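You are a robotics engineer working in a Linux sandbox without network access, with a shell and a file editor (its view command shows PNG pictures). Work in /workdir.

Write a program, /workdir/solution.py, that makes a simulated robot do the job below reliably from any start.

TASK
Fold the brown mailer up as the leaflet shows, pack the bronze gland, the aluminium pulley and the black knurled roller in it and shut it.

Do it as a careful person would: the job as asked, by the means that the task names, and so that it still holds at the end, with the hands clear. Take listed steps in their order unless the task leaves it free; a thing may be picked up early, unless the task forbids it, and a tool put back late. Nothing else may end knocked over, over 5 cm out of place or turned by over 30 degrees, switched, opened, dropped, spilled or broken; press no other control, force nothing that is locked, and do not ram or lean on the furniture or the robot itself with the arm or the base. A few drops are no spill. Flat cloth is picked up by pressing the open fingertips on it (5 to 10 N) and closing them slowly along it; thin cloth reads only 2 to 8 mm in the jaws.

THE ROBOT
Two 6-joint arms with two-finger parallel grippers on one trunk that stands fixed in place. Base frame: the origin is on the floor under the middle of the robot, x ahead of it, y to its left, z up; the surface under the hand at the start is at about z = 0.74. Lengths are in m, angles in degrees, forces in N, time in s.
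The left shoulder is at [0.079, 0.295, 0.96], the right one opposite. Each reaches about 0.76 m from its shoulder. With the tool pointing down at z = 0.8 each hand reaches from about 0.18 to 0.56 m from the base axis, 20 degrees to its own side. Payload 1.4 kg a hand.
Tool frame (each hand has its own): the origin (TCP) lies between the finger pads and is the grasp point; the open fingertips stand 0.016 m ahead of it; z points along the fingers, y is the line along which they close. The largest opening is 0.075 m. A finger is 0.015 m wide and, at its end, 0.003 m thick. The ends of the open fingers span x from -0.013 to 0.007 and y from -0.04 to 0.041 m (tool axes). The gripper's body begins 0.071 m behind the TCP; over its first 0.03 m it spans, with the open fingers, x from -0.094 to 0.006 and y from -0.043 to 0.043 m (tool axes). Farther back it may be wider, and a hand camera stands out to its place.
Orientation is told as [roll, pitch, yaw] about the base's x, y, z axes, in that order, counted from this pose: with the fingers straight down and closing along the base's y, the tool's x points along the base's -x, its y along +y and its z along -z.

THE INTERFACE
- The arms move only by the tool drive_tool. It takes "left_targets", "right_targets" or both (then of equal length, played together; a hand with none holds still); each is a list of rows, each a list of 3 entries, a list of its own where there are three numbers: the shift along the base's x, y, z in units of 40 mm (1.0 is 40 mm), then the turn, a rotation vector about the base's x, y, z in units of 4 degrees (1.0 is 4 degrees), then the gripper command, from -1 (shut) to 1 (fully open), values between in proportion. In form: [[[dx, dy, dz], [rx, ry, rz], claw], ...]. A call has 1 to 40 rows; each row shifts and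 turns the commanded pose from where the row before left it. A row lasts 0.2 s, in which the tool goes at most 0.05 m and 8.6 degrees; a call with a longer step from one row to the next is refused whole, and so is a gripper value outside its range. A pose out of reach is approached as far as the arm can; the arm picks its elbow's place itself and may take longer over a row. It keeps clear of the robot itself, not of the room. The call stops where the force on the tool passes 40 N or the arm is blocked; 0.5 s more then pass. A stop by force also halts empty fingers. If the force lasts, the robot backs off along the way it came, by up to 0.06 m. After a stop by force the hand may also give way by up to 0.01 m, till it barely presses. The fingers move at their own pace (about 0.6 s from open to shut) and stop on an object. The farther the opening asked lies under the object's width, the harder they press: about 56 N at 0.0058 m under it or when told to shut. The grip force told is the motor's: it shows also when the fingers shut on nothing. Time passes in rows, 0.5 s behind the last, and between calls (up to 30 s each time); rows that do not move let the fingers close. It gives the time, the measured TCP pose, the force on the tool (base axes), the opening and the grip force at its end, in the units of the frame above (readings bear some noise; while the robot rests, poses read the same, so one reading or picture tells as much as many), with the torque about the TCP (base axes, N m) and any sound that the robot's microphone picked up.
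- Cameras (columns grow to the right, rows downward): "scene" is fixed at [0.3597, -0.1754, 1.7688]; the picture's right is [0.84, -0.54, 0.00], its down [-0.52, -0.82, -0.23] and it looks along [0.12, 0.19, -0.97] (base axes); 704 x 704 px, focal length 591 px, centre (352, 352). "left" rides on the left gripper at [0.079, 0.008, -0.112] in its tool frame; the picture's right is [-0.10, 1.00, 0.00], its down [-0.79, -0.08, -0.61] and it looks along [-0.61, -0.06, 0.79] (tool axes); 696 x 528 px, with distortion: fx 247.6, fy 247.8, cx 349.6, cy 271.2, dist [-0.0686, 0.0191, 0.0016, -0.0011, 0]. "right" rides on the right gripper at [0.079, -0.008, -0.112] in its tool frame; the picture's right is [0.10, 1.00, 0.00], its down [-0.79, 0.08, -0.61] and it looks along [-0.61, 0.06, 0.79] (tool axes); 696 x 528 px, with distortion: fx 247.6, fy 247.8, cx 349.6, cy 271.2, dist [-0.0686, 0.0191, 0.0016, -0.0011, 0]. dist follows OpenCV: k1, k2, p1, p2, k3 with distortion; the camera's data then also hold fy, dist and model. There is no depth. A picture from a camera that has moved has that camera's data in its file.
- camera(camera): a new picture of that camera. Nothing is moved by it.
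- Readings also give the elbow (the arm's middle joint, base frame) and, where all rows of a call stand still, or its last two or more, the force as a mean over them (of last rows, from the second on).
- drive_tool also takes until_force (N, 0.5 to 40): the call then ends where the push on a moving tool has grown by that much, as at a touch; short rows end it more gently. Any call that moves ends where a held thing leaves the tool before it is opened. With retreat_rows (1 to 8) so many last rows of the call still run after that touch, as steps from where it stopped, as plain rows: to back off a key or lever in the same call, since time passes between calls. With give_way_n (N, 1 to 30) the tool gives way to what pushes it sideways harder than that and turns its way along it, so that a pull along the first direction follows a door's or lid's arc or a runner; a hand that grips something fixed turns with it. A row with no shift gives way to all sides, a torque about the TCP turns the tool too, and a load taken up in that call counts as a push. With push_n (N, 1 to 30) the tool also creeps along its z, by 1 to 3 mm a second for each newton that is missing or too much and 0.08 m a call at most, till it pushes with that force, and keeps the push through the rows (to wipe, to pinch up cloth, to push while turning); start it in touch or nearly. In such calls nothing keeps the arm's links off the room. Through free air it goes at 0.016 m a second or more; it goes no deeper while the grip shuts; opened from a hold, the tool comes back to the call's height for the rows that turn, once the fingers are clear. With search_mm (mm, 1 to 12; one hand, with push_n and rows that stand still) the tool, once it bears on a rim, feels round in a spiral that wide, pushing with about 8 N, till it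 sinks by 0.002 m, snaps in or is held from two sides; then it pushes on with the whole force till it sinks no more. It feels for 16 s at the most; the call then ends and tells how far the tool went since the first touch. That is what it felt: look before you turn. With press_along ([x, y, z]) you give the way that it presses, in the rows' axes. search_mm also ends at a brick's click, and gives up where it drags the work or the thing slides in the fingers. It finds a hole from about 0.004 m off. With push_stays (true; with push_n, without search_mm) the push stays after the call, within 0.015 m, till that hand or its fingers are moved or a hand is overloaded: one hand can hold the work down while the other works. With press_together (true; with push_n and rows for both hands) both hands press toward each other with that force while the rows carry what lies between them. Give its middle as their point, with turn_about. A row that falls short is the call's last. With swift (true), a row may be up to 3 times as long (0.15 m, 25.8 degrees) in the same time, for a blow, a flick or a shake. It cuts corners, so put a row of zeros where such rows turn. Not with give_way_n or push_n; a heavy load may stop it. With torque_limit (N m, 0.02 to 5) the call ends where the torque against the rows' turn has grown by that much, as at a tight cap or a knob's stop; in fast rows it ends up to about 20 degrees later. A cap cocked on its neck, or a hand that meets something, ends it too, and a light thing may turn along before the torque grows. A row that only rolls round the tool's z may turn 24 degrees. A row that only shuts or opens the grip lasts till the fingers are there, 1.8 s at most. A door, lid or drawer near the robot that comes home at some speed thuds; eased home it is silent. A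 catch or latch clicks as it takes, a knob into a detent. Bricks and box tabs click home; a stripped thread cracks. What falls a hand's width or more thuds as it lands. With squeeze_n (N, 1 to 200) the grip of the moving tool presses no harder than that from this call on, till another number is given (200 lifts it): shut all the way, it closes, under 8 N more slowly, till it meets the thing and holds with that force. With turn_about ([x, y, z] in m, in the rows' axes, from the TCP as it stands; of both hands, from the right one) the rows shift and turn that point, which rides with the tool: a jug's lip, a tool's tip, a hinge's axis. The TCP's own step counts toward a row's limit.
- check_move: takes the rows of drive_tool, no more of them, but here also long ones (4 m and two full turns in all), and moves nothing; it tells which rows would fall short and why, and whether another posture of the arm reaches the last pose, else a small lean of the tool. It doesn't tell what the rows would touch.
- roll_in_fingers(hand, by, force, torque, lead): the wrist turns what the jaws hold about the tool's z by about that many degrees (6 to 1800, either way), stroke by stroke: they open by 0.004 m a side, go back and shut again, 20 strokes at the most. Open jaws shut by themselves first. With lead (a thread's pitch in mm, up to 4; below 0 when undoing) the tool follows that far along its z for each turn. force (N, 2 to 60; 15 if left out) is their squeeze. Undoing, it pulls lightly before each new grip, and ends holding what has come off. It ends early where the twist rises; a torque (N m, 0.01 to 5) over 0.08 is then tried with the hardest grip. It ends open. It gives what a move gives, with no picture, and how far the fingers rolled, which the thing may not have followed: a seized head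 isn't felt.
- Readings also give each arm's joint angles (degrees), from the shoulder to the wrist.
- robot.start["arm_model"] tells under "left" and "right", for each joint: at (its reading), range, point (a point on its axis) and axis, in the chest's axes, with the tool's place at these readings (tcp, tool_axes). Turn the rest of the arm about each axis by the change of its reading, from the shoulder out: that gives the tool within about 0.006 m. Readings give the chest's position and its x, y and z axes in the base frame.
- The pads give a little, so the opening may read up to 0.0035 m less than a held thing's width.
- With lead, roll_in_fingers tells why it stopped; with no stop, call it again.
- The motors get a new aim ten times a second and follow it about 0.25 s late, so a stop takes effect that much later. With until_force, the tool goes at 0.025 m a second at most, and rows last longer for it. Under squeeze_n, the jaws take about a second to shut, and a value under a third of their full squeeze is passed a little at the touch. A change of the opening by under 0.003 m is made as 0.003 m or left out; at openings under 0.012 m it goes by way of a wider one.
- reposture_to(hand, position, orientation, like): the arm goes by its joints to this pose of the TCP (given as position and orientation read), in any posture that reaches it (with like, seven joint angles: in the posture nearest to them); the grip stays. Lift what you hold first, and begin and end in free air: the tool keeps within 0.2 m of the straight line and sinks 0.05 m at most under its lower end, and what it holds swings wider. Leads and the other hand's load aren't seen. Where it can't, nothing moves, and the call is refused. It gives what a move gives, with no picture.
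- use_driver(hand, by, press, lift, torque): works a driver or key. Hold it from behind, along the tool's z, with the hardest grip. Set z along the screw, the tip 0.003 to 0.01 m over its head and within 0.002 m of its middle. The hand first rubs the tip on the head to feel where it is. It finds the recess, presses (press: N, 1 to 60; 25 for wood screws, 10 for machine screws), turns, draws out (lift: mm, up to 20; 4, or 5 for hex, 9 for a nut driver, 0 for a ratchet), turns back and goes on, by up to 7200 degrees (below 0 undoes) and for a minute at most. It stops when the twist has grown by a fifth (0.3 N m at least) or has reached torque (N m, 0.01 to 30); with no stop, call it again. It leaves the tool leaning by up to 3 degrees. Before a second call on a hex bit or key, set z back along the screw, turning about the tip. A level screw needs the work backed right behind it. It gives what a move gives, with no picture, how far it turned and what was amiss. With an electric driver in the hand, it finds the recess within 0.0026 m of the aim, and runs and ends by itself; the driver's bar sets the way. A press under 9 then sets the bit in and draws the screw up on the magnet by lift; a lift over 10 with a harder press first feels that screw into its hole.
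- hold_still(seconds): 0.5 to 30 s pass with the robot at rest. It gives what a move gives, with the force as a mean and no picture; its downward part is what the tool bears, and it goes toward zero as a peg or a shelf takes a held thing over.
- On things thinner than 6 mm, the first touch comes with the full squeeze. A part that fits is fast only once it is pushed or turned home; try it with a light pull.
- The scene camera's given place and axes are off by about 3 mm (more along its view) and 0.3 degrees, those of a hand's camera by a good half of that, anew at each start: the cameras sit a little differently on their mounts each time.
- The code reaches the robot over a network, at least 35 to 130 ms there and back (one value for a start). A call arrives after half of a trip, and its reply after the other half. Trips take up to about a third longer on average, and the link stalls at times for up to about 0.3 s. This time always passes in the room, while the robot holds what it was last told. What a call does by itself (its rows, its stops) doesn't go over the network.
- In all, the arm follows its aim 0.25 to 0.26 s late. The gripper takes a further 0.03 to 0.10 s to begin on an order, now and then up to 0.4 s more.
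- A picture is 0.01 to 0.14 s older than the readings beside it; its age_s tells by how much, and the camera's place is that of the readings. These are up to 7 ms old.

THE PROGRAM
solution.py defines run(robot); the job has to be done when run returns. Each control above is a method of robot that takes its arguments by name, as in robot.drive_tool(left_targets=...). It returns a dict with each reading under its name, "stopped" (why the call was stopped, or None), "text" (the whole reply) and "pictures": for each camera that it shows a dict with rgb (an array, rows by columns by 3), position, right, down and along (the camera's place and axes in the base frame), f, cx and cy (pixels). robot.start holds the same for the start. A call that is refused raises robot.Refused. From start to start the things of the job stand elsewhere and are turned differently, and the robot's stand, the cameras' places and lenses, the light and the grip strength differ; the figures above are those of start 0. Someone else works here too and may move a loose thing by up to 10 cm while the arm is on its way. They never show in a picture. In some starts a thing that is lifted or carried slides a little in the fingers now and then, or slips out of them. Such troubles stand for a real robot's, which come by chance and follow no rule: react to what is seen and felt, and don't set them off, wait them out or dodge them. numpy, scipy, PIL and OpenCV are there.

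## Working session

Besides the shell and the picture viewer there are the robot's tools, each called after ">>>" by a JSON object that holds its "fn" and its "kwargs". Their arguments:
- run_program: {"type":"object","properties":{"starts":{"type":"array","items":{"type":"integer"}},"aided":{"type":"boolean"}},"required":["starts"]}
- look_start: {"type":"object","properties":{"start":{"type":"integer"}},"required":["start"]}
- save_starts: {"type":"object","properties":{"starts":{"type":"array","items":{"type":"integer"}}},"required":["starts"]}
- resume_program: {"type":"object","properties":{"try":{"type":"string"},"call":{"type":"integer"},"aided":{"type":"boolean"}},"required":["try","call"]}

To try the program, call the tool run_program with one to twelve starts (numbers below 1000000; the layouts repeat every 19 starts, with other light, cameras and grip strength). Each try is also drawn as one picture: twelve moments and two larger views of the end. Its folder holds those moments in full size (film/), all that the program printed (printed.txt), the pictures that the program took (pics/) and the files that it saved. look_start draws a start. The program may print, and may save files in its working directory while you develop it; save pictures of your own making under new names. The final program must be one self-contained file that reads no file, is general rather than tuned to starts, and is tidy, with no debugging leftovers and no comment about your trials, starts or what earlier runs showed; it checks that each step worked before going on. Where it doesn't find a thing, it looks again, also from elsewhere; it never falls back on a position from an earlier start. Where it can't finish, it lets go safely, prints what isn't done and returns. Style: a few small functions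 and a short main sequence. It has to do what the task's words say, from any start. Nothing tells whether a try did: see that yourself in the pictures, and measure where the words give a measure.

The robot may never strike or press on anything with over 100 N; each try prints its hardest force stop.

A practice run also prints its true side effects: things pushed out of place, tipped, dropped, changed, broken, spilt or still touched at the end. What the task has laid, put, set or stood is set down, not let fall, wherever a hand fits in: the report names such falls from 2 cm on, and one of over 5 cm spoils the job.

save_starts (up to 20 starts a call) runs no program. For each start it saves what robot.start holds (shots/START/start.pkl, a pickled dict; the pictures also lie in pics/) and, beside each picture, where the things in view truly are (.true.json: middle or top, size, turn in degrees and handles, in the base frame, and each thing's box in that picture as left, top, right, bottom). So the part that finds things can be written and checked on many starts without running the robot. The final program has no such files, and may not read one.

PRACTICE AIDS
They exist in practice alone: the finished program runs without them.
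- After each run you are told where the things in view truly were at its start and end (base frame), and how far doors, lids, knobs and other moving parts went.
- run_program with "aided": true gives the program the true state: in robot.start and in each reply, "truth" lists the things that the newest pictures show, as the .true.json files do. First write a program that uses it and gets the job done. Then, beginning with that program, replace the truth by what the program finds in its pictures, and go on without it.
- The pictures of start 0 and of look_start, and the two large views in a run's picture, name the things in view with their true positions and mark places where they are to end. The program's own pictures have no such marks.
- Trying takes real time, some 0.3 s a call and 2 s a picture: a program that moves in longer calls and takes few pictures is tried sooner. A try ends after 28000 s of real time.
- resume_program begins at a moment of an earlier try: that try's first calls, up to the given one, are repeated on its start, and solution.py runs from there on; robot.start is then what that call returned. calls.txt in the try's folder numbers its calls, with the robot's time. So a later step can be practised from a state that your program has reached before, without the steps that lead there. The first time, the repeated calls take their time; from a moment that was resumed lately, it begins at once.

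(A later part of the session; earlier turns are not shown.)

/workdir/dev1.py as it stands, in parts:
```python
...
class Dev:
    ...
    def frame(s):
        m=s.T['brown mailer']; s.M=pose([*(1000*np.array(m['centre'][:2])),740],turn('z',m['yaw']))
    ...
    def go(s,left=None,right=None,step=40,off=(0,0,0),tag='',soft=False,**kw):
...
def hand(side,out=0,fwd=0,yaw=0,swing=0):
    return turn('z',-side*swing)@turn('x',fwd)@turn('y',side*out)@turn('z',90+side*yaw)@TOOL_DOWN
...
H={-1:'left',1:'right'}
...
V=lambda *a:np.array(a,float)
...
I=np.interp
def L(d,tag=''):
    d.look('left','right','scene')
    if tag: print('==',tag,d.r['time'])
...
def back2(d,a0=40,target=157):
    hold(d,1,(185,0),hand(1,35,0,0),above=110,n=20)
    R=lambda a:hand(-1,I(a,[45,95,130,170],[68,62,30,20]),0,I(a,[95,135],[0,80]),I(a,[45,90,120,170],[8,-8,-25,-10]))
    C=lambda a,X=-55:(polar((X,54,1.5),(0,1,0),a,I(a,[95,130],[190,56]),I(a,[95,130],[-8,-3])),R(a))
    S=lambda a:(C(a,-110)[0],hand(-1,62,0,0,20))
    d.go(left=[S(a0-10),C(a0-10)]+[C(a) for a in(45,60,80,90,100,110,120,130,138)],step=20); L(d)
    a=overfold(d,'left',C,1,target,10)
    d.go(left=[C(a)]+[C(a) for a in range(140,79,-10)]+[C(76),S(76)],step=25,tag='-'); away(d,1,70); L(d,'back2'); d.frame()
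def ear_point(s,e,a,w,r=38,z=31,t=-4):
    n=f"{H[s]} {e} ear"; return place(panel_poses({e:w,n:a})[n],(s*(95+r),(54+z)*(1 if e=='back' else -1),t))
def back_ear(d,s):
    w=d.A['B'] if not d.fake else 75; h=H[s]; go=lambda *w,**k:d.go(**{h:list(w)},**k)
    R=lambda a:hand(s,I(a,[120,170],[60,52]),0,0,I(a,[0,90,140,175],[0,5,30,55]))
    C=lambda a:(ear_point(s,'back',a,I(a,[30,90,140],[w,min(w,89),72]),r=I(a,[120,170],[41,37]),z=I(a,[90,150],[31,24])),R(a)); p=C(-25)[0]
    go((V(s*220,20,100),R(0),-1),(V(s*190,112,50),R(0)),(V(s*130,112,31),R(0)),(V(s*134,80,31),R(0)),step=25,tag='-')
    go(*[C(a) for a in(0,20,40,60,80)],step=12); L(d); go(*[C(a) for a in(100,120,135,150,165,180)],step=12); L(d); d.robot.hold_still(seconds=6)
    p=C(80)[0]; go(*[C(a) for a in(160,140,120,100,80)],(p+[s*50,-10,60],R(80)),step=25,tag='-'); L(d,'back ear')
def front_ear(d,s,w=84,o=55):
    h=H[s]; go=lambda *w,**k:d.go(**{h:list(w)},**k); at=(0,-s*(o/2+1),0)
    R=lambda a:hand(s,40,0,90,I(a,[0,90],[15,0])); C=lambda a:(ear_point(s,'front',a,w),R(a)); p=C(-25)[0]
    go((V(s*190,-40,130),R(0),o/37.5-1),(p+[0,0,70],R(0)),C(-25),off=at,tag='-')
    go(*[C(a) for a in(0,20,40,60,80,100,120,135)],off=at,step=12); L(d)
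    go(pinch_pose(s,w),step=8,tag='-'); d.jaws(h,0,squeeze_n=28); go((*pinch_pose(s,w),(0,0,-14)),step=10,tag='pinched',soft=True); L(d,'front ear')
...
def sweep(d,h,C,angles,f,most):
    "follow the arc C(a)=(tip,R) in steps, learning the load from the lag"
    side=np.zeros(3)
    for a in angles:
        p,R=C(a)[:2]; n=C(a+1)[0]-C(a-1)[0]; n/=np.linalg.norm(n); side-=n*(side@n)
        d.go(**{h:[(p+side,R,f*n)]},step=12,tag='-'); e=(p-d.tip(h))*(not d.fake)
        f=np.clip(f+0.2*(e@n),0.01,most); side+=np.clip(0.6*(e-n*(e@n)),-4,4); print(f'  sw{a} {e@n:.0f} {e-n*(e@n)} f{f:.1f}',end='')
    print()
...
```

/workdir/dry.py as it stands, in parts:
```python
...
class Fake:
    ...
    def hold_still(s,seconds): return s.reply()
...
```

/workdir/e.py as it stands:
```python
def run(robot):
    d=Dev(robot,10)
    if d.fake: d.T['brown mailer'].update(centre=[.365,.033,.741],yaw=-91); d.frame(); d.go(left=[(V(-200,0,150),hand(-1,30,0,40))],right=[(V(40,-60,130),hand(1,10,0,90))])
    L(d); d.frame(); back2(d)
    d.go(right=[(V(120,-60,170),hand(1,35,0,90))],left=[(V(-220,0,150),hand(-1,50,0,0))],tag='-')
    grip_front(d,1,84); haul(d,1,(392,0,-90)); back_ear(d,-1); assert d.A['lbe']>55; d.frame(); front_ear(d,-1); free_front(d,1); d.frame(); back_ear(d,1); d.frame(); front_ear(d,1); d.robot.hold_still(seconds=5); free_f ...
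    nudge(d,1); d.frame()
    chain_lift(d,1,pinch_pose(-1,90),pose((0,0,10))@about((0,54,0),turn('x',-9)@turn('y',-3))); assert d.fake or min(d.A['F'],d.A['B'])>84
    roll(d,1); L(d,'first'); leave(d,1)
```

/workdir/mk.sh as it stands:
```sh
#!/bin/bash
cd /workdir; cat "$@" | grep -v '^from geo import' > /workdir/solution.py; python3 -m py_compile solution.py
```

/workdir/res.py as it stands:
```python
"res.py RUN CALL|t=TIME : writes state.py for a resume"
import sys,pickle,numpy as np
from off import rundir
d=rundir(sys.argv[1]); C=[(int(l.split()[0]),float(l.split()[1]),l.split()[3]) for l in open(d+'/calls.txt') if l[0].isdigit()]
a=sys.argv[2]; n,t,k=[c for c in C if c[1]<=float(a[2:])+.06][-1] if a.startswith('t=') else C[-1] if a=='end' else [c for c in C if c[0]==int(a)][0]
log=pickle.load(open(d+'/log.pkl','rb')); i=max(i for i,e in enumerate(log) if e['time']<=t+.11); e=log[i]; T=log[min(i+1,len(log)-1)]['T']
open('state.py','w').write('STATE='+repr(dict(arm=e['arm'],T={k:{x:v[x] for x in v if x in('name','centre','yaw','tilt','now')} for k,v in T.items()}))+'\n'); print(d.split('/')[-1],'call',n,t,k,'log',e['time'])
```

```bash
cd /workdir; cat fit0.py; cat cal.py; cat dry.py; cat off.py; cat mont.py; cat /tmp/t3.py
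```

```text
from geo import *
NAMES=list(PANELS)
def cut_edges(spacing=4.0):
    rows=[]
    for index,(name,(parent,point,axis,outline)) in enumerate(PANELS.items()):
        rings=[outline]+([[(x-2.4,y-11.3),(x-2.4,y+11.3),(x+2.4,y+11.3),(x+2.4,y-11.3)] for x in(-92,92) for y in(-28.4,28.4)] if parent is None else [])
        for k,ring in enumerate(rings):
            ring=np.array(ring,float)
            for a,b in zip(ring,np.roll(ring,-1,0)):
                L=np.linalg.norm(b-a); n=max(1,int(L/spacing)); t=(b-a)/L; out=np.array([t[1],-t[0]])
                for s in (np.arange(n)+.5)/n:
                    p=a+s*(b-a)
                    crease=k==0 and any(cv2.pointPolygonTest(np.float32(o[3]),tuple(p+0.5*out),False)>0 for o in PANELS.values())
                    notch=(abs(p[0])<14 and p[1]<-119) or (abs(p[0])>235 and 16<abs(p[1])<41)
                    if not notch: rows.append((index,*p,*out,crease))
    return np.array(rows)
EDGES=cut_edges()
def hand_mask(v,tool,opening):
    m=np.zeros(v.rgb.shape[:2],np.uint8); g=opening/2
    parts=[[(x,s*(g+y),z) for x,y,z in[(7,-1,17),(7,3,17),(-7,-1,17),(-7,3,17),(8,0,-72),(8,32,-72),(8,32,-55),(-92,0,-55),(-92,32,-55)]] for s in(-1,1)]
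    parts.append([(x,y,z) for x in(8,-95) for y in(-62,62) for z in(-68,-95)])
    for p in parts:
        uv=v.project(place(tool,p)); cv2.fillConvexPoly(m,cv2.convexHull(np.round(uv).astype(np.int32)),1)
    return cv2.dilate(m,np.ones((9,9),np.uint8))>0
def sample(im,uv): return cv2.remap(im,uv[...,0].astype(np.float32),uv[...,1].astype(np.float32),cv2.INTER_LINEAR,borderMode=cv2.BORDER_REPLICATE)
def fit_camera(v,M,tool,opening,draw=None,free=None):
    "returns correction x (shift mm, rotvec deg about the tip) of the camera, flat blank"
    E=EDGES[EDGES[:,5]==0]; P=place(M,np.c_[E[:,1:3],np.full(len(E),CARD)]); N=np.c_[E[:,3:5],0*E[:,0]]@M[:3,:3].T; Tn=np.cross(N,[0,0,1])
    rgb=v.rgb.astype(np.float32); L=np.log(cv2.GaussianBlur(rgb,(0,0),1.0)+12)
    coarse=cv2.GaussianBlur(np.clip((L[...,0]-L[...,1]),-0.05,0.15),(0,0),1.5)
    lin=cv2.GaussianBlur(rgb[...,0],(0,0),0.7)
    hid=hand_mask(v,tool,opening).astype(np.float32) if tool is not None else 0*lin
    c=place(tool,(0,0,TIP)) if tool is not None else M[:3,3]
    def pr(x,Q): return v.pixels(place(np.linalg.inv(pose(x[:3])@about(c,turn(x[3:],1))@v.pose),Q))
    x=np.zeros(6); H,W=lin.shape
    for K in [30,20,12,8,5,4,3,3]:
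        uv=pr(x,P); t=pr(x,P+Tn)-uv; n=np.c_[t[:,1],-t[:,0]]; n/=np.linalg.norm(n,axis=1)[:,None]+1e-9
        n*=np.sign(((pr(x,P+N)-uv)*n).sum(1))[:,None]
        s=np.arange(-K,K+.1,.5); Q=uv[:,None]+s[None,:,None]*n[:,None]
        prof=sample(coarse if K>6 else lin,Q); g=prof[:,:-2]-prof[:,2:]
        if K<=6: g=g/(prof.max(1)[:,None]+10)
        g=g*(sample(hid,Q)[:,1:-1]<0.1)
        j=np.argmax(g*np.exp(-.5*(s[1:-1]/K)**2),1); r=np.arange(len(j)); j=np.clip(j,1,g.shape[1]-2)
        a,b,cc=g[r,j-1],g[r,j],g[r,j+1]; d=s[j+1]+0.25*np.clip((a-cc)/np.minimum(a-2*b+cc,-1e-9),-1,1)
        depth=place(np.linalg.inv(v.pose),P)[:,2]
        ok=(b>(0.012 if K>6 else 0.04))&(uv>4).all(1)&(uv[:,0]<W-4)&(uv[:,1]<H-4)&(depth>30)&(sample(hid,uv[None])[0]<.1)
        tgt=uv+d[:,None]*n
        for it in range(5):
            u0=pr(x,P[ok]); res=((tgt[ok]-u0)*n[ok]).sum(1)
            J=np.stack([((pr(x+0.05*e,P[ok])-u0)*n[ok]).sum(1)/0.05 for e in np.eye(6)],1)
            sc=max(K/6,0.6); w=1/(1+(res/sc)**2)/sc**2/4
            pri=np.diag(1/np.array([6,6,6,3,3,3.])**2)
            x=x+np.linalg.solve(J.T@(w[:,None]*J)+pri,J.T@(w*res)-pri@x)
    if draw is not None:
        im=v.rgb.copy()
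        for p,q in zip(pr(x,P[ok]),np.abs(res)<1): cv2.circle(im,tuple(np.round(p*16).astype(int)),16,(0,0,255) if q else (255,0,0),-1,cv2.LINE_AA,4)
        draw.append(im)
    return x,int((np.abs(res)<1).sum()),int(ok.sum()),np.median(np.abs(res))
def reading(r,h): return pose(1000*np.array(r[h+'_position']),Rotation.from_euler('xyz',r[h+'_orientation'],degrees=True).as_matrix()@TOOL_DOWN)
CAL={(16, 'left'): [0.84, -0.6, 1.8, -0.66, 3.43, 1.06, 6.22, -4.0, 3.1, -0.86, -0.4, 0.09, 0.03, -0.05, 0.01], (16, 'right'): [0.02, -0.63, 1.28, -1.37, -0.12, 1.59, 0.38, -2.88, 2.06, 0.97, -1.33, -3.09, 0.08, 0.28, 0.1], (10, 'left'): [-0.48, -0.1, 0.9, -1.15, -1.08, -3.91, 0.45, -2.22, 2.86, -2.06, 1.2, 1.02, 0.19, -0.07, -0.03], (10, 'right'): [-0.33, -1.01, 2.1, 1.61, -0.75, 3.89, 17.03, -3.8, 0.36, 1.23, -2.06, 1.17, 0.23, 0.27, 0.16], (11, 'left'): [0.6, -0.33, 1.7, 1.53, 1.38, 0.21, 15.57, -0.89, 2.72, -0.44, -0.49, -1.28, 0.18, -0.0, 0.03], (11, 'right'): [-0.14, -0.41, 0.8, 2.52, 0.42, 1.32, 14.59, 2.23, -1.99, -1.87, 0.11, 1.56, 0.01, 0.08, 0.0]}
ARM={'left': {'at': [15.37, 12.53, 0.0, 97.27, 70.15, 90.02, 15.37], 'range': [[-148.0, 173.0], [-88.0, 118.0], [0.0, 0.0], [2.0, 175.0], [-88.0, 88.0], [2.0, 178.0], [-118.0, 118.0]], 'point': [[0.06, 0.3, -0.0409], [0.0793, 0.2947, 0.0], [0.0793, 0.2947, 0.0], [0.1345, 0.2795, 0.2577], [0.3764, 0.213, 0.2312], [0.4145, 0.2026, 0.1572], [0.3765, 0.213, 0.1219]], 'axis': [[0.0, 0.0, -1.0], [0.265, 0.9643, 0.0], [0.0, 0.0, 0.0], [0.265, 0.9643, 0.0], [0.265, 0.9643, 0.0], [0.9643, -0.265, 0.0009], [-0.001, -0.0001, 1.0]], 'slides': [False, False, False, False, False, False, False], 'tcp': [0.3326, 0.2131, -0.0091], 'tool_axes': [[-1.0, -0.0001, -0.001], [-0.0001, 1.0, 0.0001], [0.001, 0.0001, -1.0]]}, 'right': {'at': [46.22, 21.23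, 0.0, 81.17, 77.44, 89.7, 45.97], 'range': [[-148.0, 173.0], [-88.0, 118.0], [0.0, 0.0], [2.0, 175.0], [-88.0, 88.0], [2.0, 178.0], [-118.0, 118.0]], 'point': [[0.06, -0.3, -0.0409], [0.0738, -0.2855, 0.0], [0.0738, -0.2855, 0.0], [0.14, -0.2165, 0.2461], [0.3145, -0.0345, 0.2521], [0.342, -0.0058, 0.1782], [0.3146, -0.0341, 0.1428]], 'axis': [[0.0, 0.0, 1.0], [-0.7219, 0.6919, 0.0], [0.0, 0.0, 0.0], [-0.7219, 0.6919, 0.0], [-0.7219, 0.6919, 0.0], [-0.6919, -0.7219, -0.0029], [-0.0017, 0.0057, -1.0]], 'slides': [False, False, False, False, False, False, False], 'tcp': [0.2703, -0.0336, 0.0119], 'tool_axes': [[-1.0, -0.0044, 0.0017], [-0.0044, 1.0, 0.0057], [-0.0017, 0.0057, -1.0]]}}
import sys,pickle,importlib.util,io,contextlib,traceback
from hand import *
from off import truth
from fit0 import reading
class Fake:
    class Refused(Exception): pass
    angle=60
    def __init__(s,n):
        s.start=pickle.load(open(f'/workdir/shots/{n%19}/start.pkl','rb')); s.truth=list(truth(n%19).values()); s.start['truth']=s.truth
        s.T={h:reading(s.start,h) for h in('left','right')}; s.q={h:np.array(s.start[h+'_joint angles']) for h in s.T}; s.g={h:1 for h in s.T}; s.n=0; s.t=0
    def reply(s):
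        r=dict(s.start,stopped=None,text='',time=s.t)
        for h,T in s.T.items():
            r[h+'_position']=list(T[:3,3]/1000); r[h+'_orientation']=list(Rotation.from_matrix(T[:3,:3]@TOOL_DOWN).as_euler('xyz',degrees=True)); r[h+'_joint angles']=list(s.q[h]); r[h+'_opening']=(s.g[h]+1)*.0375; r[h+'_ft_force']=[0,0,9.]
        return r
    def camera(s,camera): return s.reply()
    def hold_still(s,seconds): return s.reply()
    def drive_tool(s,left_targets=None,right_targets=None,**kw):
        rows={h:v for h,v in(('left',left_targets),('right',right_targets)) if v}; s.n+=1; W={}; N=len(list(rows.values())[0]); s.t+=N*.2+.6
        def note(k,v,i,extra=''):
            if k not in W or v<W[k][0]: W[k]=(v,f'{k}={v:.0f}@{i+1}/{N}{extra}')
        for i in range(N):
            for h,v in rows.items():
                d,r,g=v[i]; T=s.T[h]; s.T[h]=pose(T[:3,3]+40*np.array(d),turn(r,4)@T[:3,:3]); s.g[h]=g
                if np.linalg.norm(d)>1.25 or np.linalg.norm(r)>2.15: note('STEP',0,i)
                s.q[h],e=ik(h,s.T[h]@pose((0,0,TIP)),s.q[h]); lim=np.array(ARM[h]['range']); m=np.minimum(s.q[h]-lim[:,0],lim[:,1]-s.q[h])[JOINTS]
                if e>1: note(h[0]+' UNREACH',-e,i,f' J{m.argmin()+1}')
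                elif m.min()<4: note(h[0]+f' J{m.argmin()+1}',m.min(),i)
            if i%3 and i<N-1: continue
            A={}
            for h in s.T:
                A[h]={n:place(s.T[h],v) for n,v in hand_parts((s.g[h]+1)*37.5).items() if n[:2] not in('f1','f3')}; P,Ax,_=joint_axes(ARM[h],s.q[h])
                A[h].update(drum=cyl(P[5],Ax[5],34,-5,47),j4=cyl(P[4],Ax[4],34,-35,35))
                if h in rows:
                    for k,v in A[h].items():
                        v=dense(v); d=min(np.where((v[:,2]>800)&(v[:,2]<890),v[:,0]-178,99).min(),np.where((v[:,2]>890)&(abs(v[:,1])<200),v[:,0]-150,99).min())
                        if d<8: note(h[0]+' keepout',d,i,' '+k)
            for a,v in A['left'].items():
                for b,u in A['right'].items():
                    if np.linalg.norm(v.mean(0)-u.mean(0))<140:
                        d=min(sd(v,dense(u)),sd(u,dense(v)))
                        if d<8: note('hands',d,i,f' {a}-{b}')
        if W:
            ln=[f.lineno-s.base for f in traceback.extract_stack() if f.filename.endswith('solution.py') and f.name!='go']
            print(f'call {s.n} e.py:{ln}',*[v[1] for v in W.values()],sep='  ',file=sys.stderr)
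        return s.reply()
spec=importlib.util.spec_from_file_location('sol','/workdir/solution.py'); m=importlib.util.module_from_spec(spec); spec.loader.exec_module(m)
f=Fake(int(sys.argv[1])); f.base=len(open('solution.py').readlines())-len(open('e.py').readlines())
with contextlib.redirect_stdout(io.StringIO()): m.run(f)
print('dry ok',f.n,'calls',round(f.t),'s')
import json,glob,os,pickle,cv2,numpy as np
np.set_printoptions(precision=1,suppress=True,linewidth=200)
def loadpic(f):
    f=f[:-4] if f.endswith('.png') else f
    c={k:(np.array(v) if isinstance(v,list) else v) for k,v in json.load(open(f+'.json')).items()}; c['rgb']=cv2.imread(f+'.png')[...,::-1].copy(); return c
def rundir(r): return sorted(glob.glob('/workdir/runs/*'))[-1] if r=='last' else sorted(glob.glob(f'/workdir/runs/{r}*'))[-1]
def truth(s):
    T={}
    for c in ['scene','left','right']:
        for t in json.load(open(f'/workdir/shots/{s}/pics/000_{c}.true.json'))['things']: T[t['name']]=t
    return T
def truepose(T):
    from geo import PANELS,pose,turn
    A=[[0,0]];B=[T['brown mailer']['centre'][:2]]
    C={'front ear':(118.8,-85.7),'back ear':(118.8,85.7),'outer wall':(131.4,0),'wall top':(167.8,0),'inner wall':(203.5,0),'lid wing':(111.2,172.5)}
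    for n,t in T.items():
        w=n.split()[2:]
        if w and w[0] in('left','right'): x,y=C[' '.join(w[1:])]; A.append([x if w[0]=='right' else -x,y]); B.append(t['centre'][:2])
    A=np.array(A,float);B=1000*np.array(B); a=A-A.mean(0); b=B-B.mean(0)
    yaw=np.degrees(np.arctan2((a[:,0]*b[:,1]-a[:,1]*b[:,0]).sum(),(a*b).sum())); R=turn('z',yaw)
    return pose([*(B.mean(0)-R[:2,:2]@A.mean(0)),740],R)
import sys,glob,os
from PIL import Image,ImageDraw
run=sys.argv[1]
if run=='last': run=sorted(glob.glob('/workdir/runs/*'))[-1]
elif not os.path.isdir(run): run=sorted(glob.glob(f'/workdir/runs/{run}*'))[-1]
pat=sys.argv[2] if len(sys.argv)>2 else ''
sl=eval('slice('+sys.argv[3]+')') if len(sys.argv)>3 else slice(None)
cols=int(sys.argv[4]) if len(sys.argv)>4 else 3
w=int(sys.argv[5]) if len(sys.argv)>5 else 520
F=[f for f in sorted(glob.glob(run+'/pics/*.png'),key=lambda f:(int(os.path.basename(f).split('_')[0]),f)) if any(p in os.path.basename(f) for p in pat.split(',')) and '/000_' not in f][sl]
ims=[Image.open(f) for f in F]; ims=[i.resize((w,int(i.height*w/i.width)),Image.LANCZOS) for i in ims]
h=max(i.height for i in ims)
W=Image.new('RGB',(cols*w,h*((len(F)+cols-1)//cols)))
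for k,(f,i) in enumerate(zip(F,ims)):
    ImageDraw.Draw(i).text((3,3),os.path.basename(f),fill=(255,255,0)); W.paste(i,((k%cols)*w,(k//cols)*h))
W.save('/workdir/v/a.png'); print(run,len(F))
import sys; sys.path.insert(0,'/workdir')
from fit0 import *; from off import *
ALL=pickle.load(open('/tmp/all.pkl','rb')); out={}
for key,rows in ALL.items():
    As=[];bs=[]
    for x,n,m,P,A,tool,q in rows:
        c=place(tool,(0,0,TIP)); R=tool[:3,:3]; cam=place(tool,(79,0,-112))
        cols=[np.r_[np.cross(np.radians(A[j]),c-P[j]),A[j]] for j in(0,1,3,4,5,6)]+[np.eye(6)[i] for i in range(3)]
        cols+=[np.r_[R[:,i],0,0,0] for i in range(3)]+[np.r_[np.cross(np.radians(R[:,i]),c-cam),R[:,i]] for i in range(3)]
        As.append(np.array(cols).T); bs.append(x)
    A=np.vstack(As); b=np.hstack(bs); w=np.tile([1/.5]*3+[1/.2]*3,len(bs))
    pri=np.diag(1/np.array([2]*6+[10]*3+[1.2]*3+[.2]*3)**2)
    p=np.linalg.solve(A.T@(A*w[:,None]**2)+pri,A.T@(b*w*w)); out[key]=np.round(p,2).tolist()
open('/workdir/cal.py','w').write('CAL='+repr(out)+'\n'); print(out)
```

```bash
cd /workdir; python3 - <<'E'
s=open('dev1.py').read()
s=s.replace("(V(s*190,112,50),R(0)),(V(s*130,112,31),R(0)),(V(s*134,80,31),R(0)),step=25","(V(s*190,116,50),R(0)),(V(s*113,116,30),R(0)),(V(s*114,88,30),R(0)),(V(s*126,72,31),R(0)),step=25")
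open('dev1.py','w').write(s)
s=open('e.py').read()
s=s.replace("L(d); d.frame(); back2(d)\n","L(d); d.frame()\n")
open('e.py','w').write(s)
E
python3 res.py 063 t=195.7; ./mk.sh geo.py fit0.py cal.py dev1.py state.py e.py; python3 dry.py 10
```

```text
063_start10 call 133 195.7 drive_tool log 195.7
dry ok 54 calls 112 s
```

>>> {"fn": "resume_program", "kwargs": {"try": "063_start10", "call": 133, "aided": true}}

```text
start 10: the program crashed; ended at 231 s after 27 calls; force stops 0; side effects: parts mailer front is still touched; picture: runs/064_start10/film.png
truly, at the start (base frame, m): brown mailer middle [0.371, 0.037, 0.741], turned -101.0 degrees; bronze gland middle [0.336, 0.265, 0.748], turned -47.0 degrees; brown mailer inside top [0.375, 0.036, 0.743], turned -101.0 degrees; aluminium pulley middle [0.535, 0.243, 0.748], turned -148.0 degrees; black knurled roller middle [0.556, -0.235, 0.748], turned 101.0 degrees; brown mailer right outer wall middle [0.346, -0.092, 0.741], turned to -0.0 degrees (shut 90.0, open 0.0); brown mailer left front ear middle [0.31, 0.17, 0.741], turned to -0.0 degrees (shut 90.0, open 0.0); brown mailer right wall top middle [0.339, -0.128, 0.741], turned to 0.0 degrees (shut 90.0, open 0.0); brown mailer left outer wall middle [0.397, 0.166, 0.741], turned to -0.0 degrees (shut 90.0, open 0.0); brown mailer left wall top middle [0.404, 0.201, 0.741], turned to 0.0 degrees (shut 90.0, open 0.0); brown mailer right front ear middle [0.265, -0.064, 0.741], turned to -0.0 degrees (shut 90.0, open 0.0); brown mailer right inner wall middle [0.333, -0.163, 0.741], turned to 0.0 degrees (shut 90.0, open 0.0); brown mailer left inner wall middle [0.41, 0.236, 0.741], turned to 0.0 degrees (shut 90.0, open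 0.0); brown mailer right back ear middle [0.433, -0.096, 0.741], turned to 0.0 degrees (shut 90.0, open 0.0); brown mailer left back ear middle [0.478, 0.137, 0.741], turned to 0.0 degrees (shut 90.0, open 0.0); brown mailer front wall middle [0.286, 0.053, 0.741], turned to 0.0 degrees (shut 90.0, open 0.0)
truly, at the end (base frame, m): brown mailer middle [0.369, -0.008, 0.742], turned -87.0 degrees; bronze gland middle [0.351, 0.442, 0.748], turned -15.0 degrees; brown mailer inside top [0.373, -0.008, 0.743], turned -87.0 degrees; aluminium pulley middle [0.453, 0.438, 0.748], turned -122.0 degrees; black knurled roller middle [0.386, -0.437, 0.748], turned 72.0 degrees; brown mailer front wall middle [0.314, -0.011, 0.774], turned to 87.5 degrees (shut 90.0, open 0.0); brown mailer left lid wing middle [0.408, 0.106, 0.86], turned to -1.3 degrees (shut 90.0, open 0.0); brown mailer right front ear middle [0.321, -0.13, 0.773], turned to -0.9 degrees (shut 90.0, open 0.0); brown mailer left back ear middle [0.402, 0.11, 0.772], turned to 30.1 degrees (shut 90.0, open 0.0); brown mailer left wall top middle [0.359, 0.16, 0.742], turned to 0.5 degrees (shut 90.0, open 0.0); brown mailer left inner wall middle [0.357, 0.195, 0.742], turned to 0.4 degrees (shut 90.0, open 0.0); brown mailer left outer wall middle [0.361, 0.123, 0.742], turned to 0.0 degrees (shut 90.0, open 0.0); brown mailer right outer wall middle [0.377, -0.139, 0.742], turned to 0.7 degrees (shut 90.0, open 0.0); brown mailer left front ear middle [0.307, 0.107, 0.773], turned to -0.9 degrees (shut 90.0, open 0.0); brown mailer back wall middle [0.421, -0.005, 0.775], turned to 94.7 degrees (shut 90.0, open 0.0); brown mailer lid middle [0.415, -0.005, 0.86], turned to -1.0 degrees (shut 90.0,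 open 0.0)
truly, parts that move: brown mailer right outer wall turns from 90 (shut) to 0 (open) degrees: -0 at the start, -0.2 to 0.7 on the way, 0.7 at the end; brown mailer left front ear turns from 90 (shut) to 0 (open) degrees: -0 at the start, -0.9 to -0 on the way, -0.9 at the end; brown mailer right wall top turns from 90 (shut) to 0 (open) degrees: 0 at the start, -0.3 to 0.1 on the way, -0.3 at the end; brown mailer left outer wall turns from 90 (shut) to 0 (open) degrees: -0 at the start, -0 to 0.7 on the way, 0 at the end; brown mailer left wall top turns from 90 (shut) to 0 (open) degrees: 0 at the start, 0 to 0.5 on the way, 0.5 at the end; brown mailer right front ear turns from 90 (shut) to 0 (open) degrees: -0 at the start, -0.9 to -0 on the way, -0.9 at the end; brown mailer right inner wall turns from 90 (shut) to 0 (open) degrees: 0 at the start, 0 to 0.3 on the way, 0.3 at the end; brown mailer left inner wall turns from 90 (shut) to 0 (open) degrees: 0 at the start, 0 to 0.4 on the way, 0.4 at the end
  LOOK [ 0. -0.] -93.0 tilt 0 B=98 lbe=-41 rbe=-41
  jaws r 2.4 31.7 
hauled r [ 79.5 -35.4  34.5] F[-2.3  0.6  7.5] o2
  LOOK [35. 23.] -90.0 tilt 0 B=94 F=85 rbe=-40
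at [383.  -5. -90.]
 l [-114.1   40.1   35.3] F[-1.4  4.3 -0.2] o0
  LOOK [-2. -4.] -88.0 tilt 2 B=97 F=88 lbe=20
 l [-79.1  69.3  24.9] F[-6.8  1.1  1.7] o0
  LOOK [10. -3.] -92.0 tilt 0 B=93 F=86 lbe=62 llw=-2
  LOOK [  3. -14.] -87.0 tilt 0 B=95 F=88 lbe=30 llw=-1 Lid=-1
== back ear 230.2
Traceback (most recent call last):
  File "solution.py", line 531, in run
    grip_front(d,1,84); haul(d,1,(392,0,-90)); back_ear(d,-1); assert d.A['lbe']>55; d.frame(); front_ear(d,-1); free_front(d,1); d.frame(); back_ear(d,1); d.frame(); front_ear(d,1); d.robot.hold_still(seconds=5); free_front(d,1,o=45); L(d,'ears'); d.frame()
                                                                      ^^^^^^^^^^^^^
AssertionError
```

```bash
cd /workdir; ls runs/064_start10/pics; python3 mont.py 064 left,right -8,None 4 400
```

```text
162_left.json
162_left.png
163_right.json
163_right.png
164_scene.json
164_scene.png
173_left.json
173_left.png
174_right.json
174_right.png
175_scene.json
175_scene.png
178_left.json
178_left.png
179_right.json
179_right.png
180_scene.json
180_scene.png
182_left.json
182_left.png
183_right.json
183_right.png
184_scene.json
184_scene.png
187_left.json
187_left.png
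188_right.json
188_right.png
189_scene.json
189_scene.png
/workdir/runs/064_start10 8
```

View /workdir/v/a.png

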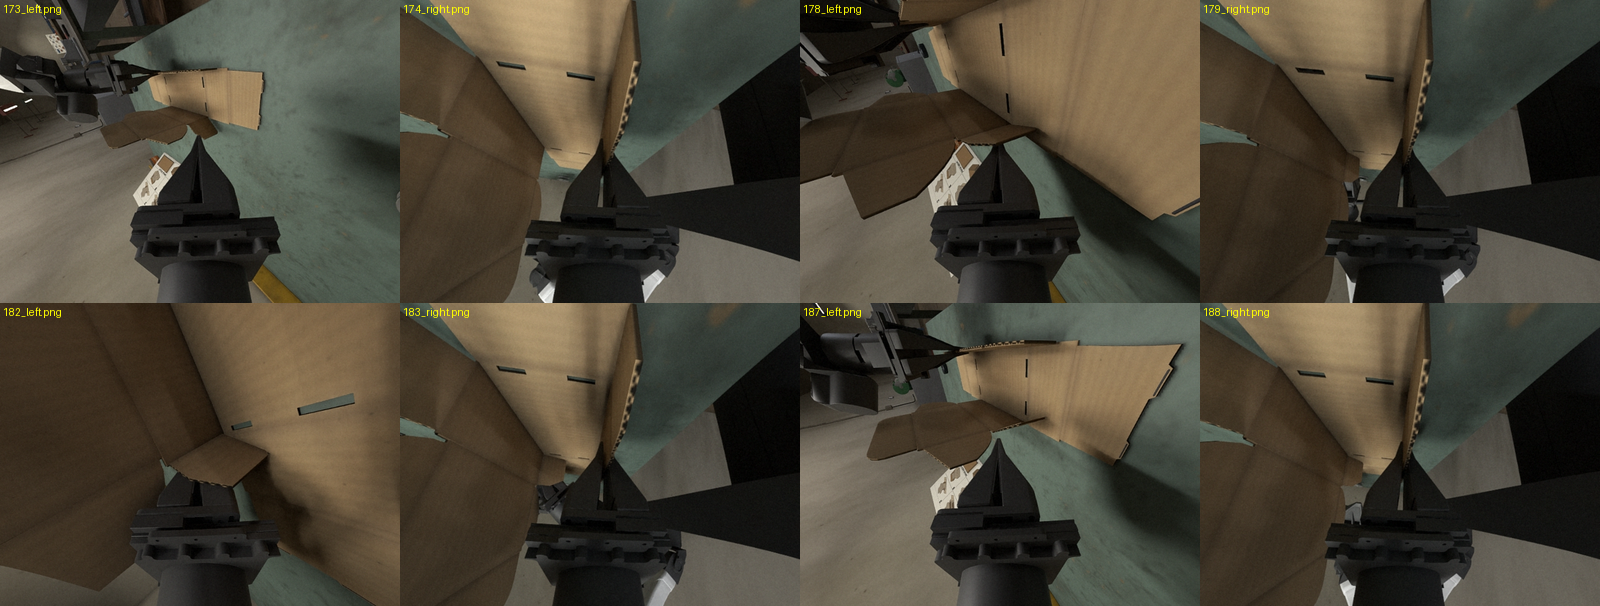

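```bash
cd /workdir; python3 - <<'E'
s=open('dev1.py').read()
a=s.index("def back_ear(d,s):"); b=s.index("def front_ear(")
s=s[:a]+'''def back_ear(d,s):
    w=min(d.A['B'],90) if not d.fake else 85; h=H[s]; go=lambda *w,**k:d.go(**{h:list(w)},**k)
    R=lambda a:hand(s,I(a,[120,170],[60,52]),0,0,I(a,[0,90,140,175],[0,5,30,55]))
    C=lambda a:(ear_point(s,'back',a,I(a,[30,90,140],[w,min(w,89),78]),r=I(a,[120,170],[41,37]),z=I(a,[0,40,90],[11,13,24])),R(a)); p=C(-25)[0]
    go((V(s*220,20,100),R(0),-1),(V(s*190,116,50),R(0)),(V(s*113,116,16),R(0)),(V(s*116,88,13),R(0)),step=25,tag='-')
    sweep(d,h,C,(-25,0,20,40,60,80,100,120,135,150,165,176),2,5); L(d); d.robot.hold_still(seconds=6)
    p=C(80)[0]; go(*[C(a) for a in(160,140,120,100,80)],(p+[s*50,-10,60],R(80)),step=25,tag='-'); L(d,'back ear')
'''+s[b:]
open('dev1.py','w').write(s)
E
./mk.sh geo.py fit0.py cal.py dev1.py state.py e.py; python3 dry.py 10
```

```text
dry ok 74 calls 125 s
```

>>> {"fn": "resume_program", "kwargs": {"try": "063_start10", "call": 133, "aided": true}}

```text
start 10: the program ran to its end; ended at 364 s after 159 calls; force stops 0; side effects: parts mailer front is still touched; parts mailer left front ear is still touched; picture: runs/065_start10/film.png
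truly, at the start (base frame, m): brown mailer middle [0.371, 0.037, 0.741], turned -101.0 degrees; bronze gland middle [0.336, 0.265, 0.748], turned -47.0 degrees; brown mailer inside top [0.375, 0.036, 0.743], turned -101.0 degrees; aluminium pulley middle [0.535, 0.243, 0.748], turned -148.0 degrees; black knurled roller middle [0.556, -0.235, 0.748], turned 101.0 degrees; brown mailer right outer wall middle [0.346, -0.092, 0.741], turned to -0.0 degrees (shut 90.0, open 0.0); brown mailer left front ear middle [0.31, 0.17, 0.741], turned to -0.0 degrees (shut 90.0, open 0.0); brown mailer right wall top middle [0.339, -0.128, 0.741], turned to 0.0 degrees (shut 90.0, open 0.0); brown mailer left outer wall middle [0.397, 0.166, 0.741], turned to -0.0 degrees (shut 90.0, open 0.0); brown mailer left wall top middle [0.404, 0.201, 0.741], turned to 0.0 degrees (shut 90.0, open 0.0); brown mailer right front ear middle [0.265, -0.064, 0.741], turned to -0.0 degrees (shut 90.0, open 0.0); brown mailer right inner wall middle [0.333, -0.163, 0.741], turned to 0.0 degrees (shut 90.0, open 0.0); brown mailer left inner wall middle [0.41, 0.236, 0.741], turned to 0.0 degrees (shut 90.0, open 0.0); brown mailer right back ear middle [0.433, -0.096, 0.741], turned to 0.0 degrees (shut 90.0, open 0.0); brown mailer left back ear middle [0.478, 0.137, 0.741], turned to 0.0 degrees (shut 90.0, open 0.0); brown mailer front wall middle [0.286, 0.053, 0.741], turned to 0.0 degrees (shut 90.0, open 0.0)
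truly, at the end (base frame, m): brown mailer middle [0.387, 0.001, 0.742], turned -90.0 degrees; bronze gland middle [0.351, 0.442, 0.748], turned -15.0 degrees; brown mailer inside top [0.391, 0.001, 0.743], turned -90.0 degrees; aluminium pulley middle [0.453, 0.438, 0.748], turned -122.0 degrees; black knurled roller middle [0.386, -0.437, 0.748], turned 72.0 degrees; brown mailer left front ear middle [0.337, 0.072, 0.773], turned to 172.0 degrees (shut 90.0, open 0.0); brown mailer front wall middle [0.333, 0.001, 0.774], turned to 90.5 degrees (shut 90.0, open 0.0); brown mailer left outer wall middle [0.387, 0.132, 0.742], turned to 0.6 degrees (shut 90.0, open 0.0); brown mailer left back ear middle [0.423, 0.091, 0.777], turned to 102.2 degrees (shut 90.0, open 0.0); brown mailer right wall top middle [0.387, -0.138, 0.797], turned to 39.8 degrees (shut 90.0, open 0.0); brown mailer right inner wall middle [0.387, -0.107, 0.81], turned to 71.6 degrees (shut 90.0, open 0.0); brown mailer left wall top middle [0.387, 0.169, 0.742], turned to 0.0 degrees (shut 90.0, open 0.0); brown mailer right lid wing middle [0.458, -0.111, 0.859], turned to 7.3 degrees (shut 90.0, open 0.0); brown mailer right outer wall middle [0.387, -0.118, 0.768], turned to 51.6 degrees (shut 90.0, open 0.0); brown mailer back wall middle [0.446, 0.001, 0.774], turned to 80.5 degrees (shut 90.0, open 0.0); brown mailer right front ear middle [0.357, -0.094, 0.773], turned to 89.8 degrees (shut 90.0, open 0.0)
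truly, parts that move: brown mailer right outer wall turns from 90 (shut) to 0 (open) degrees: -0 at the start, -0.2 to 90.7 on the way, 51.6 at the end; brown mailer left front ear turns from 90 (shut) to 0 (open) degrees: -0 at the start, -0.9 to 172 on the way, 172 at the end; brown mailer right wall top turns from 90 (shut) to 0 (open) degrees: 0 at the start, -0.3 to 77.3 on the way, 39.8 at the end; brown mailer left outer wall turns from 90 (shut) to 0 (open) degrees: -0 at the start, -0 to 2.6 on the way, 0.6 at the end; brown mailer left wall top turns from 90 (shut) to 0 (open) degrees: 0 at the start, 0 to 0 on the way, 0 at the end; brown mailer right front ear turns from 90 (shut) to 0 (open) degrees: -0 at the start, -0.9 to 172 on the way, 89.8 at the end; brown mailer right inner wall turns from 90 (shut) to 0 (open) degrees: 0 at the start, 0 to 121.1 on the way, 71.6 at the end; brown mailer left inner wall turns from 90 (shut) to 0 (open) degrees: 0 at the start, 0 to 0 on the way, 0 at the end
=93 F=88 lbe=102 lfe=172 Lid=2 rbe=102
  LOOK [-0.  0.] -91.0 tilt 0 B=93 F=84 lbe=102 lfe=172 Lid=1 rbe=102 rfe=103
lifted l [-67.8 -47.2  57.1] F[-0.1 -2.4 -0.3] o6 r [259.2  -7.9  72. ] F[-0.4  0.1  0.2] o0
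under r [221.5  -7.    9.6] F[ 1.   0.8 -0.9] o0
  LOOK [ 3. -1.] -92.0 tilt 13 B=92 F=86 lbe=102 lfe=172 low=3
set l [-69.7 -53.9  29.7] F[ 0.2 -0.5 14.1] o6 r [212.4  -7.1  33.6] F[-0.3  0.5 -0.9] o0
  LOOK [-0.  0.] -92.0 tilt 0 B=92 F=90 lbe=102 lfe=172 rfe=103 riw=7 row=14 rwt=8
up r [142.6   5.9 105.6] F[11.3  1.2  1.4] o0
  LOOK [-2.  2.] -90.0 tilt 1 F=91 lbe=102 lfe=172 rbe=102 rfe=103 riw=14 row=55 rwt=13
== up 329.9
90 r [82.4 24.2 65.3] F[-0.1 -0.9  5.4] o48
  LOOK [-10.   5.] -88.0 tilt 0 F=91 lbe=102 lfe=172 rbe=104 rfe=103 riw=15 rlw=7 row=89 rwt=77
120 r [65.2 31.6 53.2] F[ 0.8 -0.5  3.5] o49
  LOOK [-10.   5.] -88.0 tilt 0 B=78 F=91 lbe=102 lfe=172 rbe=103 rfe=103 riw=61 rlw=7 row=91 rwt=57
135 r [65.2 31.5 36. ] F[ 0.  -0.5  2.2] o46
  LOOK [-10.   5.] -88.0 tilt 0 B=78 F=91 lbe=102 lfe=172 rbe=95 rfe=103 riw=71 rlw=7 row=90 rwt=65
  jaws r 32.2 2.2 
34 0 r [73.  33.5 32.5] F[ 0.7 -1.4  1.2] o32
  LOOK [-10.   5.] -88.0 tilt 0 B=78 F=91 lbe=102 lfe=172 rbe=92 rfe=97 riw=91 rlw=7 row=90 rwt=62
  RESTORED stopped in row 1 (right hand): the held thing left the tool; the comma None
  jaws r 19.4 2.2 stopped in row 1 (right hand): the held thing left the tool; the commanded pose is now the measured one
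20 0 r [82.5 34.1 31.7] F[-1.6 -0.1  1.8] o19
  LOOK [-9.  6.] -89.0 tilt 0 B=78 F=91 lbe=102 lfe=172 rbe=89 rfe=90 riw=110 rlw=7 row=90 rwt=58
  jaws r 9.9 9.1 
9 0 r [86.3 34.6 30.5] F[-1.  -2.   4.5] o10
  LOOK [-9.  6.] -89.0 tilt 0 B=79 F=91 lbe=102 lfe=172 rbe=90 rfe=90 riw=121 rlw=7 row=90 rwt=57
  jaws r 9.8 8.1 
9 10 r [85.3 33.2 24.3] F[ 0.6 -2.4 14.1] o10
  LOOK [-9.  6.] -89.0 tilt 0 B=80 F=91 lbe=102 lfe=172 rbe=90 rfe=90 riw=120 rlw=7 row=90 rwt=59
  jaws r 8.6 31.5 
6 20 r [86.5 28.2 20.2] F[-2.1 -1.  17.5] o9
  LOOK [-9.  6.] -89.0 tilt 0 B=80 F=91 lbe=102 lfe=172 rbe=90 rfe=90 riw=120 rlw=7 row=90 rwt=60
  LOOK [-9.  6.] -89.0 tilt 0 B=80 F=91 lbe=102 lfe=172 rbe=90 rfe=90 riw=120 rlw=7 row=90 rwt=60
== first 356.6
  GAP right [-8.5 -9.7 -9.7] [-0.4 -1.5 -0.5]
  jaws r 49.4 0.0 
  LOOK [-9.  6.] -89.0 tilt 0 B=80 F=91 lbe=102 lfe=172 rbe=89 rfe=90 riw=100 rlw=7 row=89 rwt=57
  GAP right [ 0.9  5.3 -0.1] [-3.6 -4.7 -3.7]
  LOOK [-8.  4.] -90.0 tilt 0 B=80 F=90 lbe=102 lfe=172 rfe=90 riw=72 rlw=7 row=52 rwt=40
== left 363.2
```

```bash
cd /workdir; cut -c1-260 runs/065_start10/printed.txt | head -n 42; python3 mont.py 065 scene -16,-8 4 400
```

```text
  LOOK [ 0. -0.] -93.0 tilt 0 B=98 lbe=-41 rbe=-41
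  jaws r 2.4 32.0 
hauled r [ 80.8 -34.9  34.1] F[-1.8  0.4 10.5] o2
  LOOK [36. 23.] -91.0 tilt 0 B=94 F=85 rbe=-40
at [383.  -6. -91.]
  sw-25 -6 [-3.2  1.9  4.3] f0.8  sw0 -3 [ 1.6 -0.2  0.1] f0.2  sw20 2 [ 1.9  0.5 -0.4] f0.5  sw40 3 [ 0.6 -0.  -1.7] f1.0  sw60 4 [-0.8 -2.4 -2.2] f1.8  sw80 -2 [ 1.1  2.4 -1.2] f1.3  sw100 0 [ 0.  -0.8  0.7] f1.4  sw120 2 [ 0.3 -0.6  1. ] f1.8  sw135 -1 [ 1.
  LOOK [-0.  0.] -90.0 tilt 0 B=80 F=85 lbe=172
  LOOK [-0.  0.] -90.0 tilt 0 B=81 F=85 lbe=102
== back ear 236.4
 l [-77.2 -26.5  33.7] F[-1.5  0.7 -0.1] o55
  LOOK [0. 0.] -90.0 tilt 0 B=81 F=85 lbe=102 lfe=127 rbe=-40
  jaws l 6.6 41.6 
pinched l [-69.5 -57.4  29.9] F[-0.1  0.4 11.4] o6
  LOOK [0. 0.] -91.0 tilt 0 B=81 F=84 lbe=102 lfe=172 rbe=-40
== front ear 250.3
  jaws r 26.4 0.3 
  sw-25 -8 [3.6 3.  5.1] f0.5  sw0 -4 [-1.9  0.1  1.4] f0.0  sw20 -2 [-2.   0.3 -1.2] f0.0  sw40 3 [-2.5  1.6 -0.4] f0.5  sw60 2 [-0.4 -0.1 -1. ] f0.9  sw80 2 [-0.2  0.8 -0. ] f1.2  sw100 1 [0.2 1.4 1.8] f1.5  sw120 4 [-1.2 -2.   2. ] f2.3  sw135 1 [-3.  -3.1 
  LOOK [1. 0.] -91.0 tilt 0 B=66 F=84 lbe=102 lfe=172 rbe=172
  LOOK [1. 0.] -91.0 tilt 0 B=73 F=84 lbe=102 lfe=172 rbe=102
== back ear 282.9
 r [ 78.  -25.4  32.8] F[1.6 0.1 0.2] o56
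  LOOK [-0.  0.] -91.0 tilt 0 B=73 F=84 lbe=102 lfe=172 rbe=102 rfe=126
  jaws r 6.1 40.5 
pinched r [ 69.3 -59.2  28.6] F[-0.1  1.4 10.7] o6
  LOOK [-0.  0.] -91.0 tilt 0 B=73 F=84 lbe=102 lfe=172 rbe=102 rfe=172
== front ear 297.1
  jaws r 45.1 0.1 
  LOOK [-0.  0.] -91.0 tilt 0 B=73 F=84 lbe=102 lfe=172 rfe=103
== ears 307.3
nudged r [ 60.8  43.2 147.5] F[-0.   2.1  0.2] o0
  LOOK [-0.  0.] -91.0 tilt 4 B=93 F=88 lbe=102 lfe=172 Lid=2 rbe=102
  LOOK [-0.  0.] -91.0 tilt 0 B=93 F=84 lbe=102 lfe=172 Lid=1 rbe=102 rfe=103
lifted l [-67.8 -47.2  57.1] F[-0.1 -2.4 -0.3] o6 r [259.2  -7.9  72. ] F[-0.4  0.1  0.2] o0
under r [221.5  -7.    9.6] F[ 1.   0.8 -0.9] o0
  LOOK [ 3. -1.] -92.0 tilt 13 B=92 F=86 lbe=102 lfe=172 low=3
set l [-69.7 -53.9  29.7] F[ 0.2 -0.5 14.1] o6 r [212.4  -7.1  33.6] F[-0.3  0.5 -0.9] o0
  LOOK [-0.  0.] -92.0 tilt 0 B=92 F=90 lbe=102 lfe=172 rfe=103 riw=7 row=14 rwt=8
up r [142.6   5.9 105.6] F[11.3  1.2  1.4] o0
  LOOK [-2.  2.] -90.0 tilt 1 F=91 lbe=102 lfe=172 rbe=102 rfe=103 riw=14 row=55 rwt=13
== up 329.9
90 r [82.4 24.2 65.3] F[-0.1 -0.9  5.4] o48
  LOOK [-10.   5.] -88.0 tilt 0 F=91 lbe=102 lfe=172 rbe=104 rfe=103 riw=15 rlw=7 row=89 rwt=77
/workdir/runs/065_start10 8
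```

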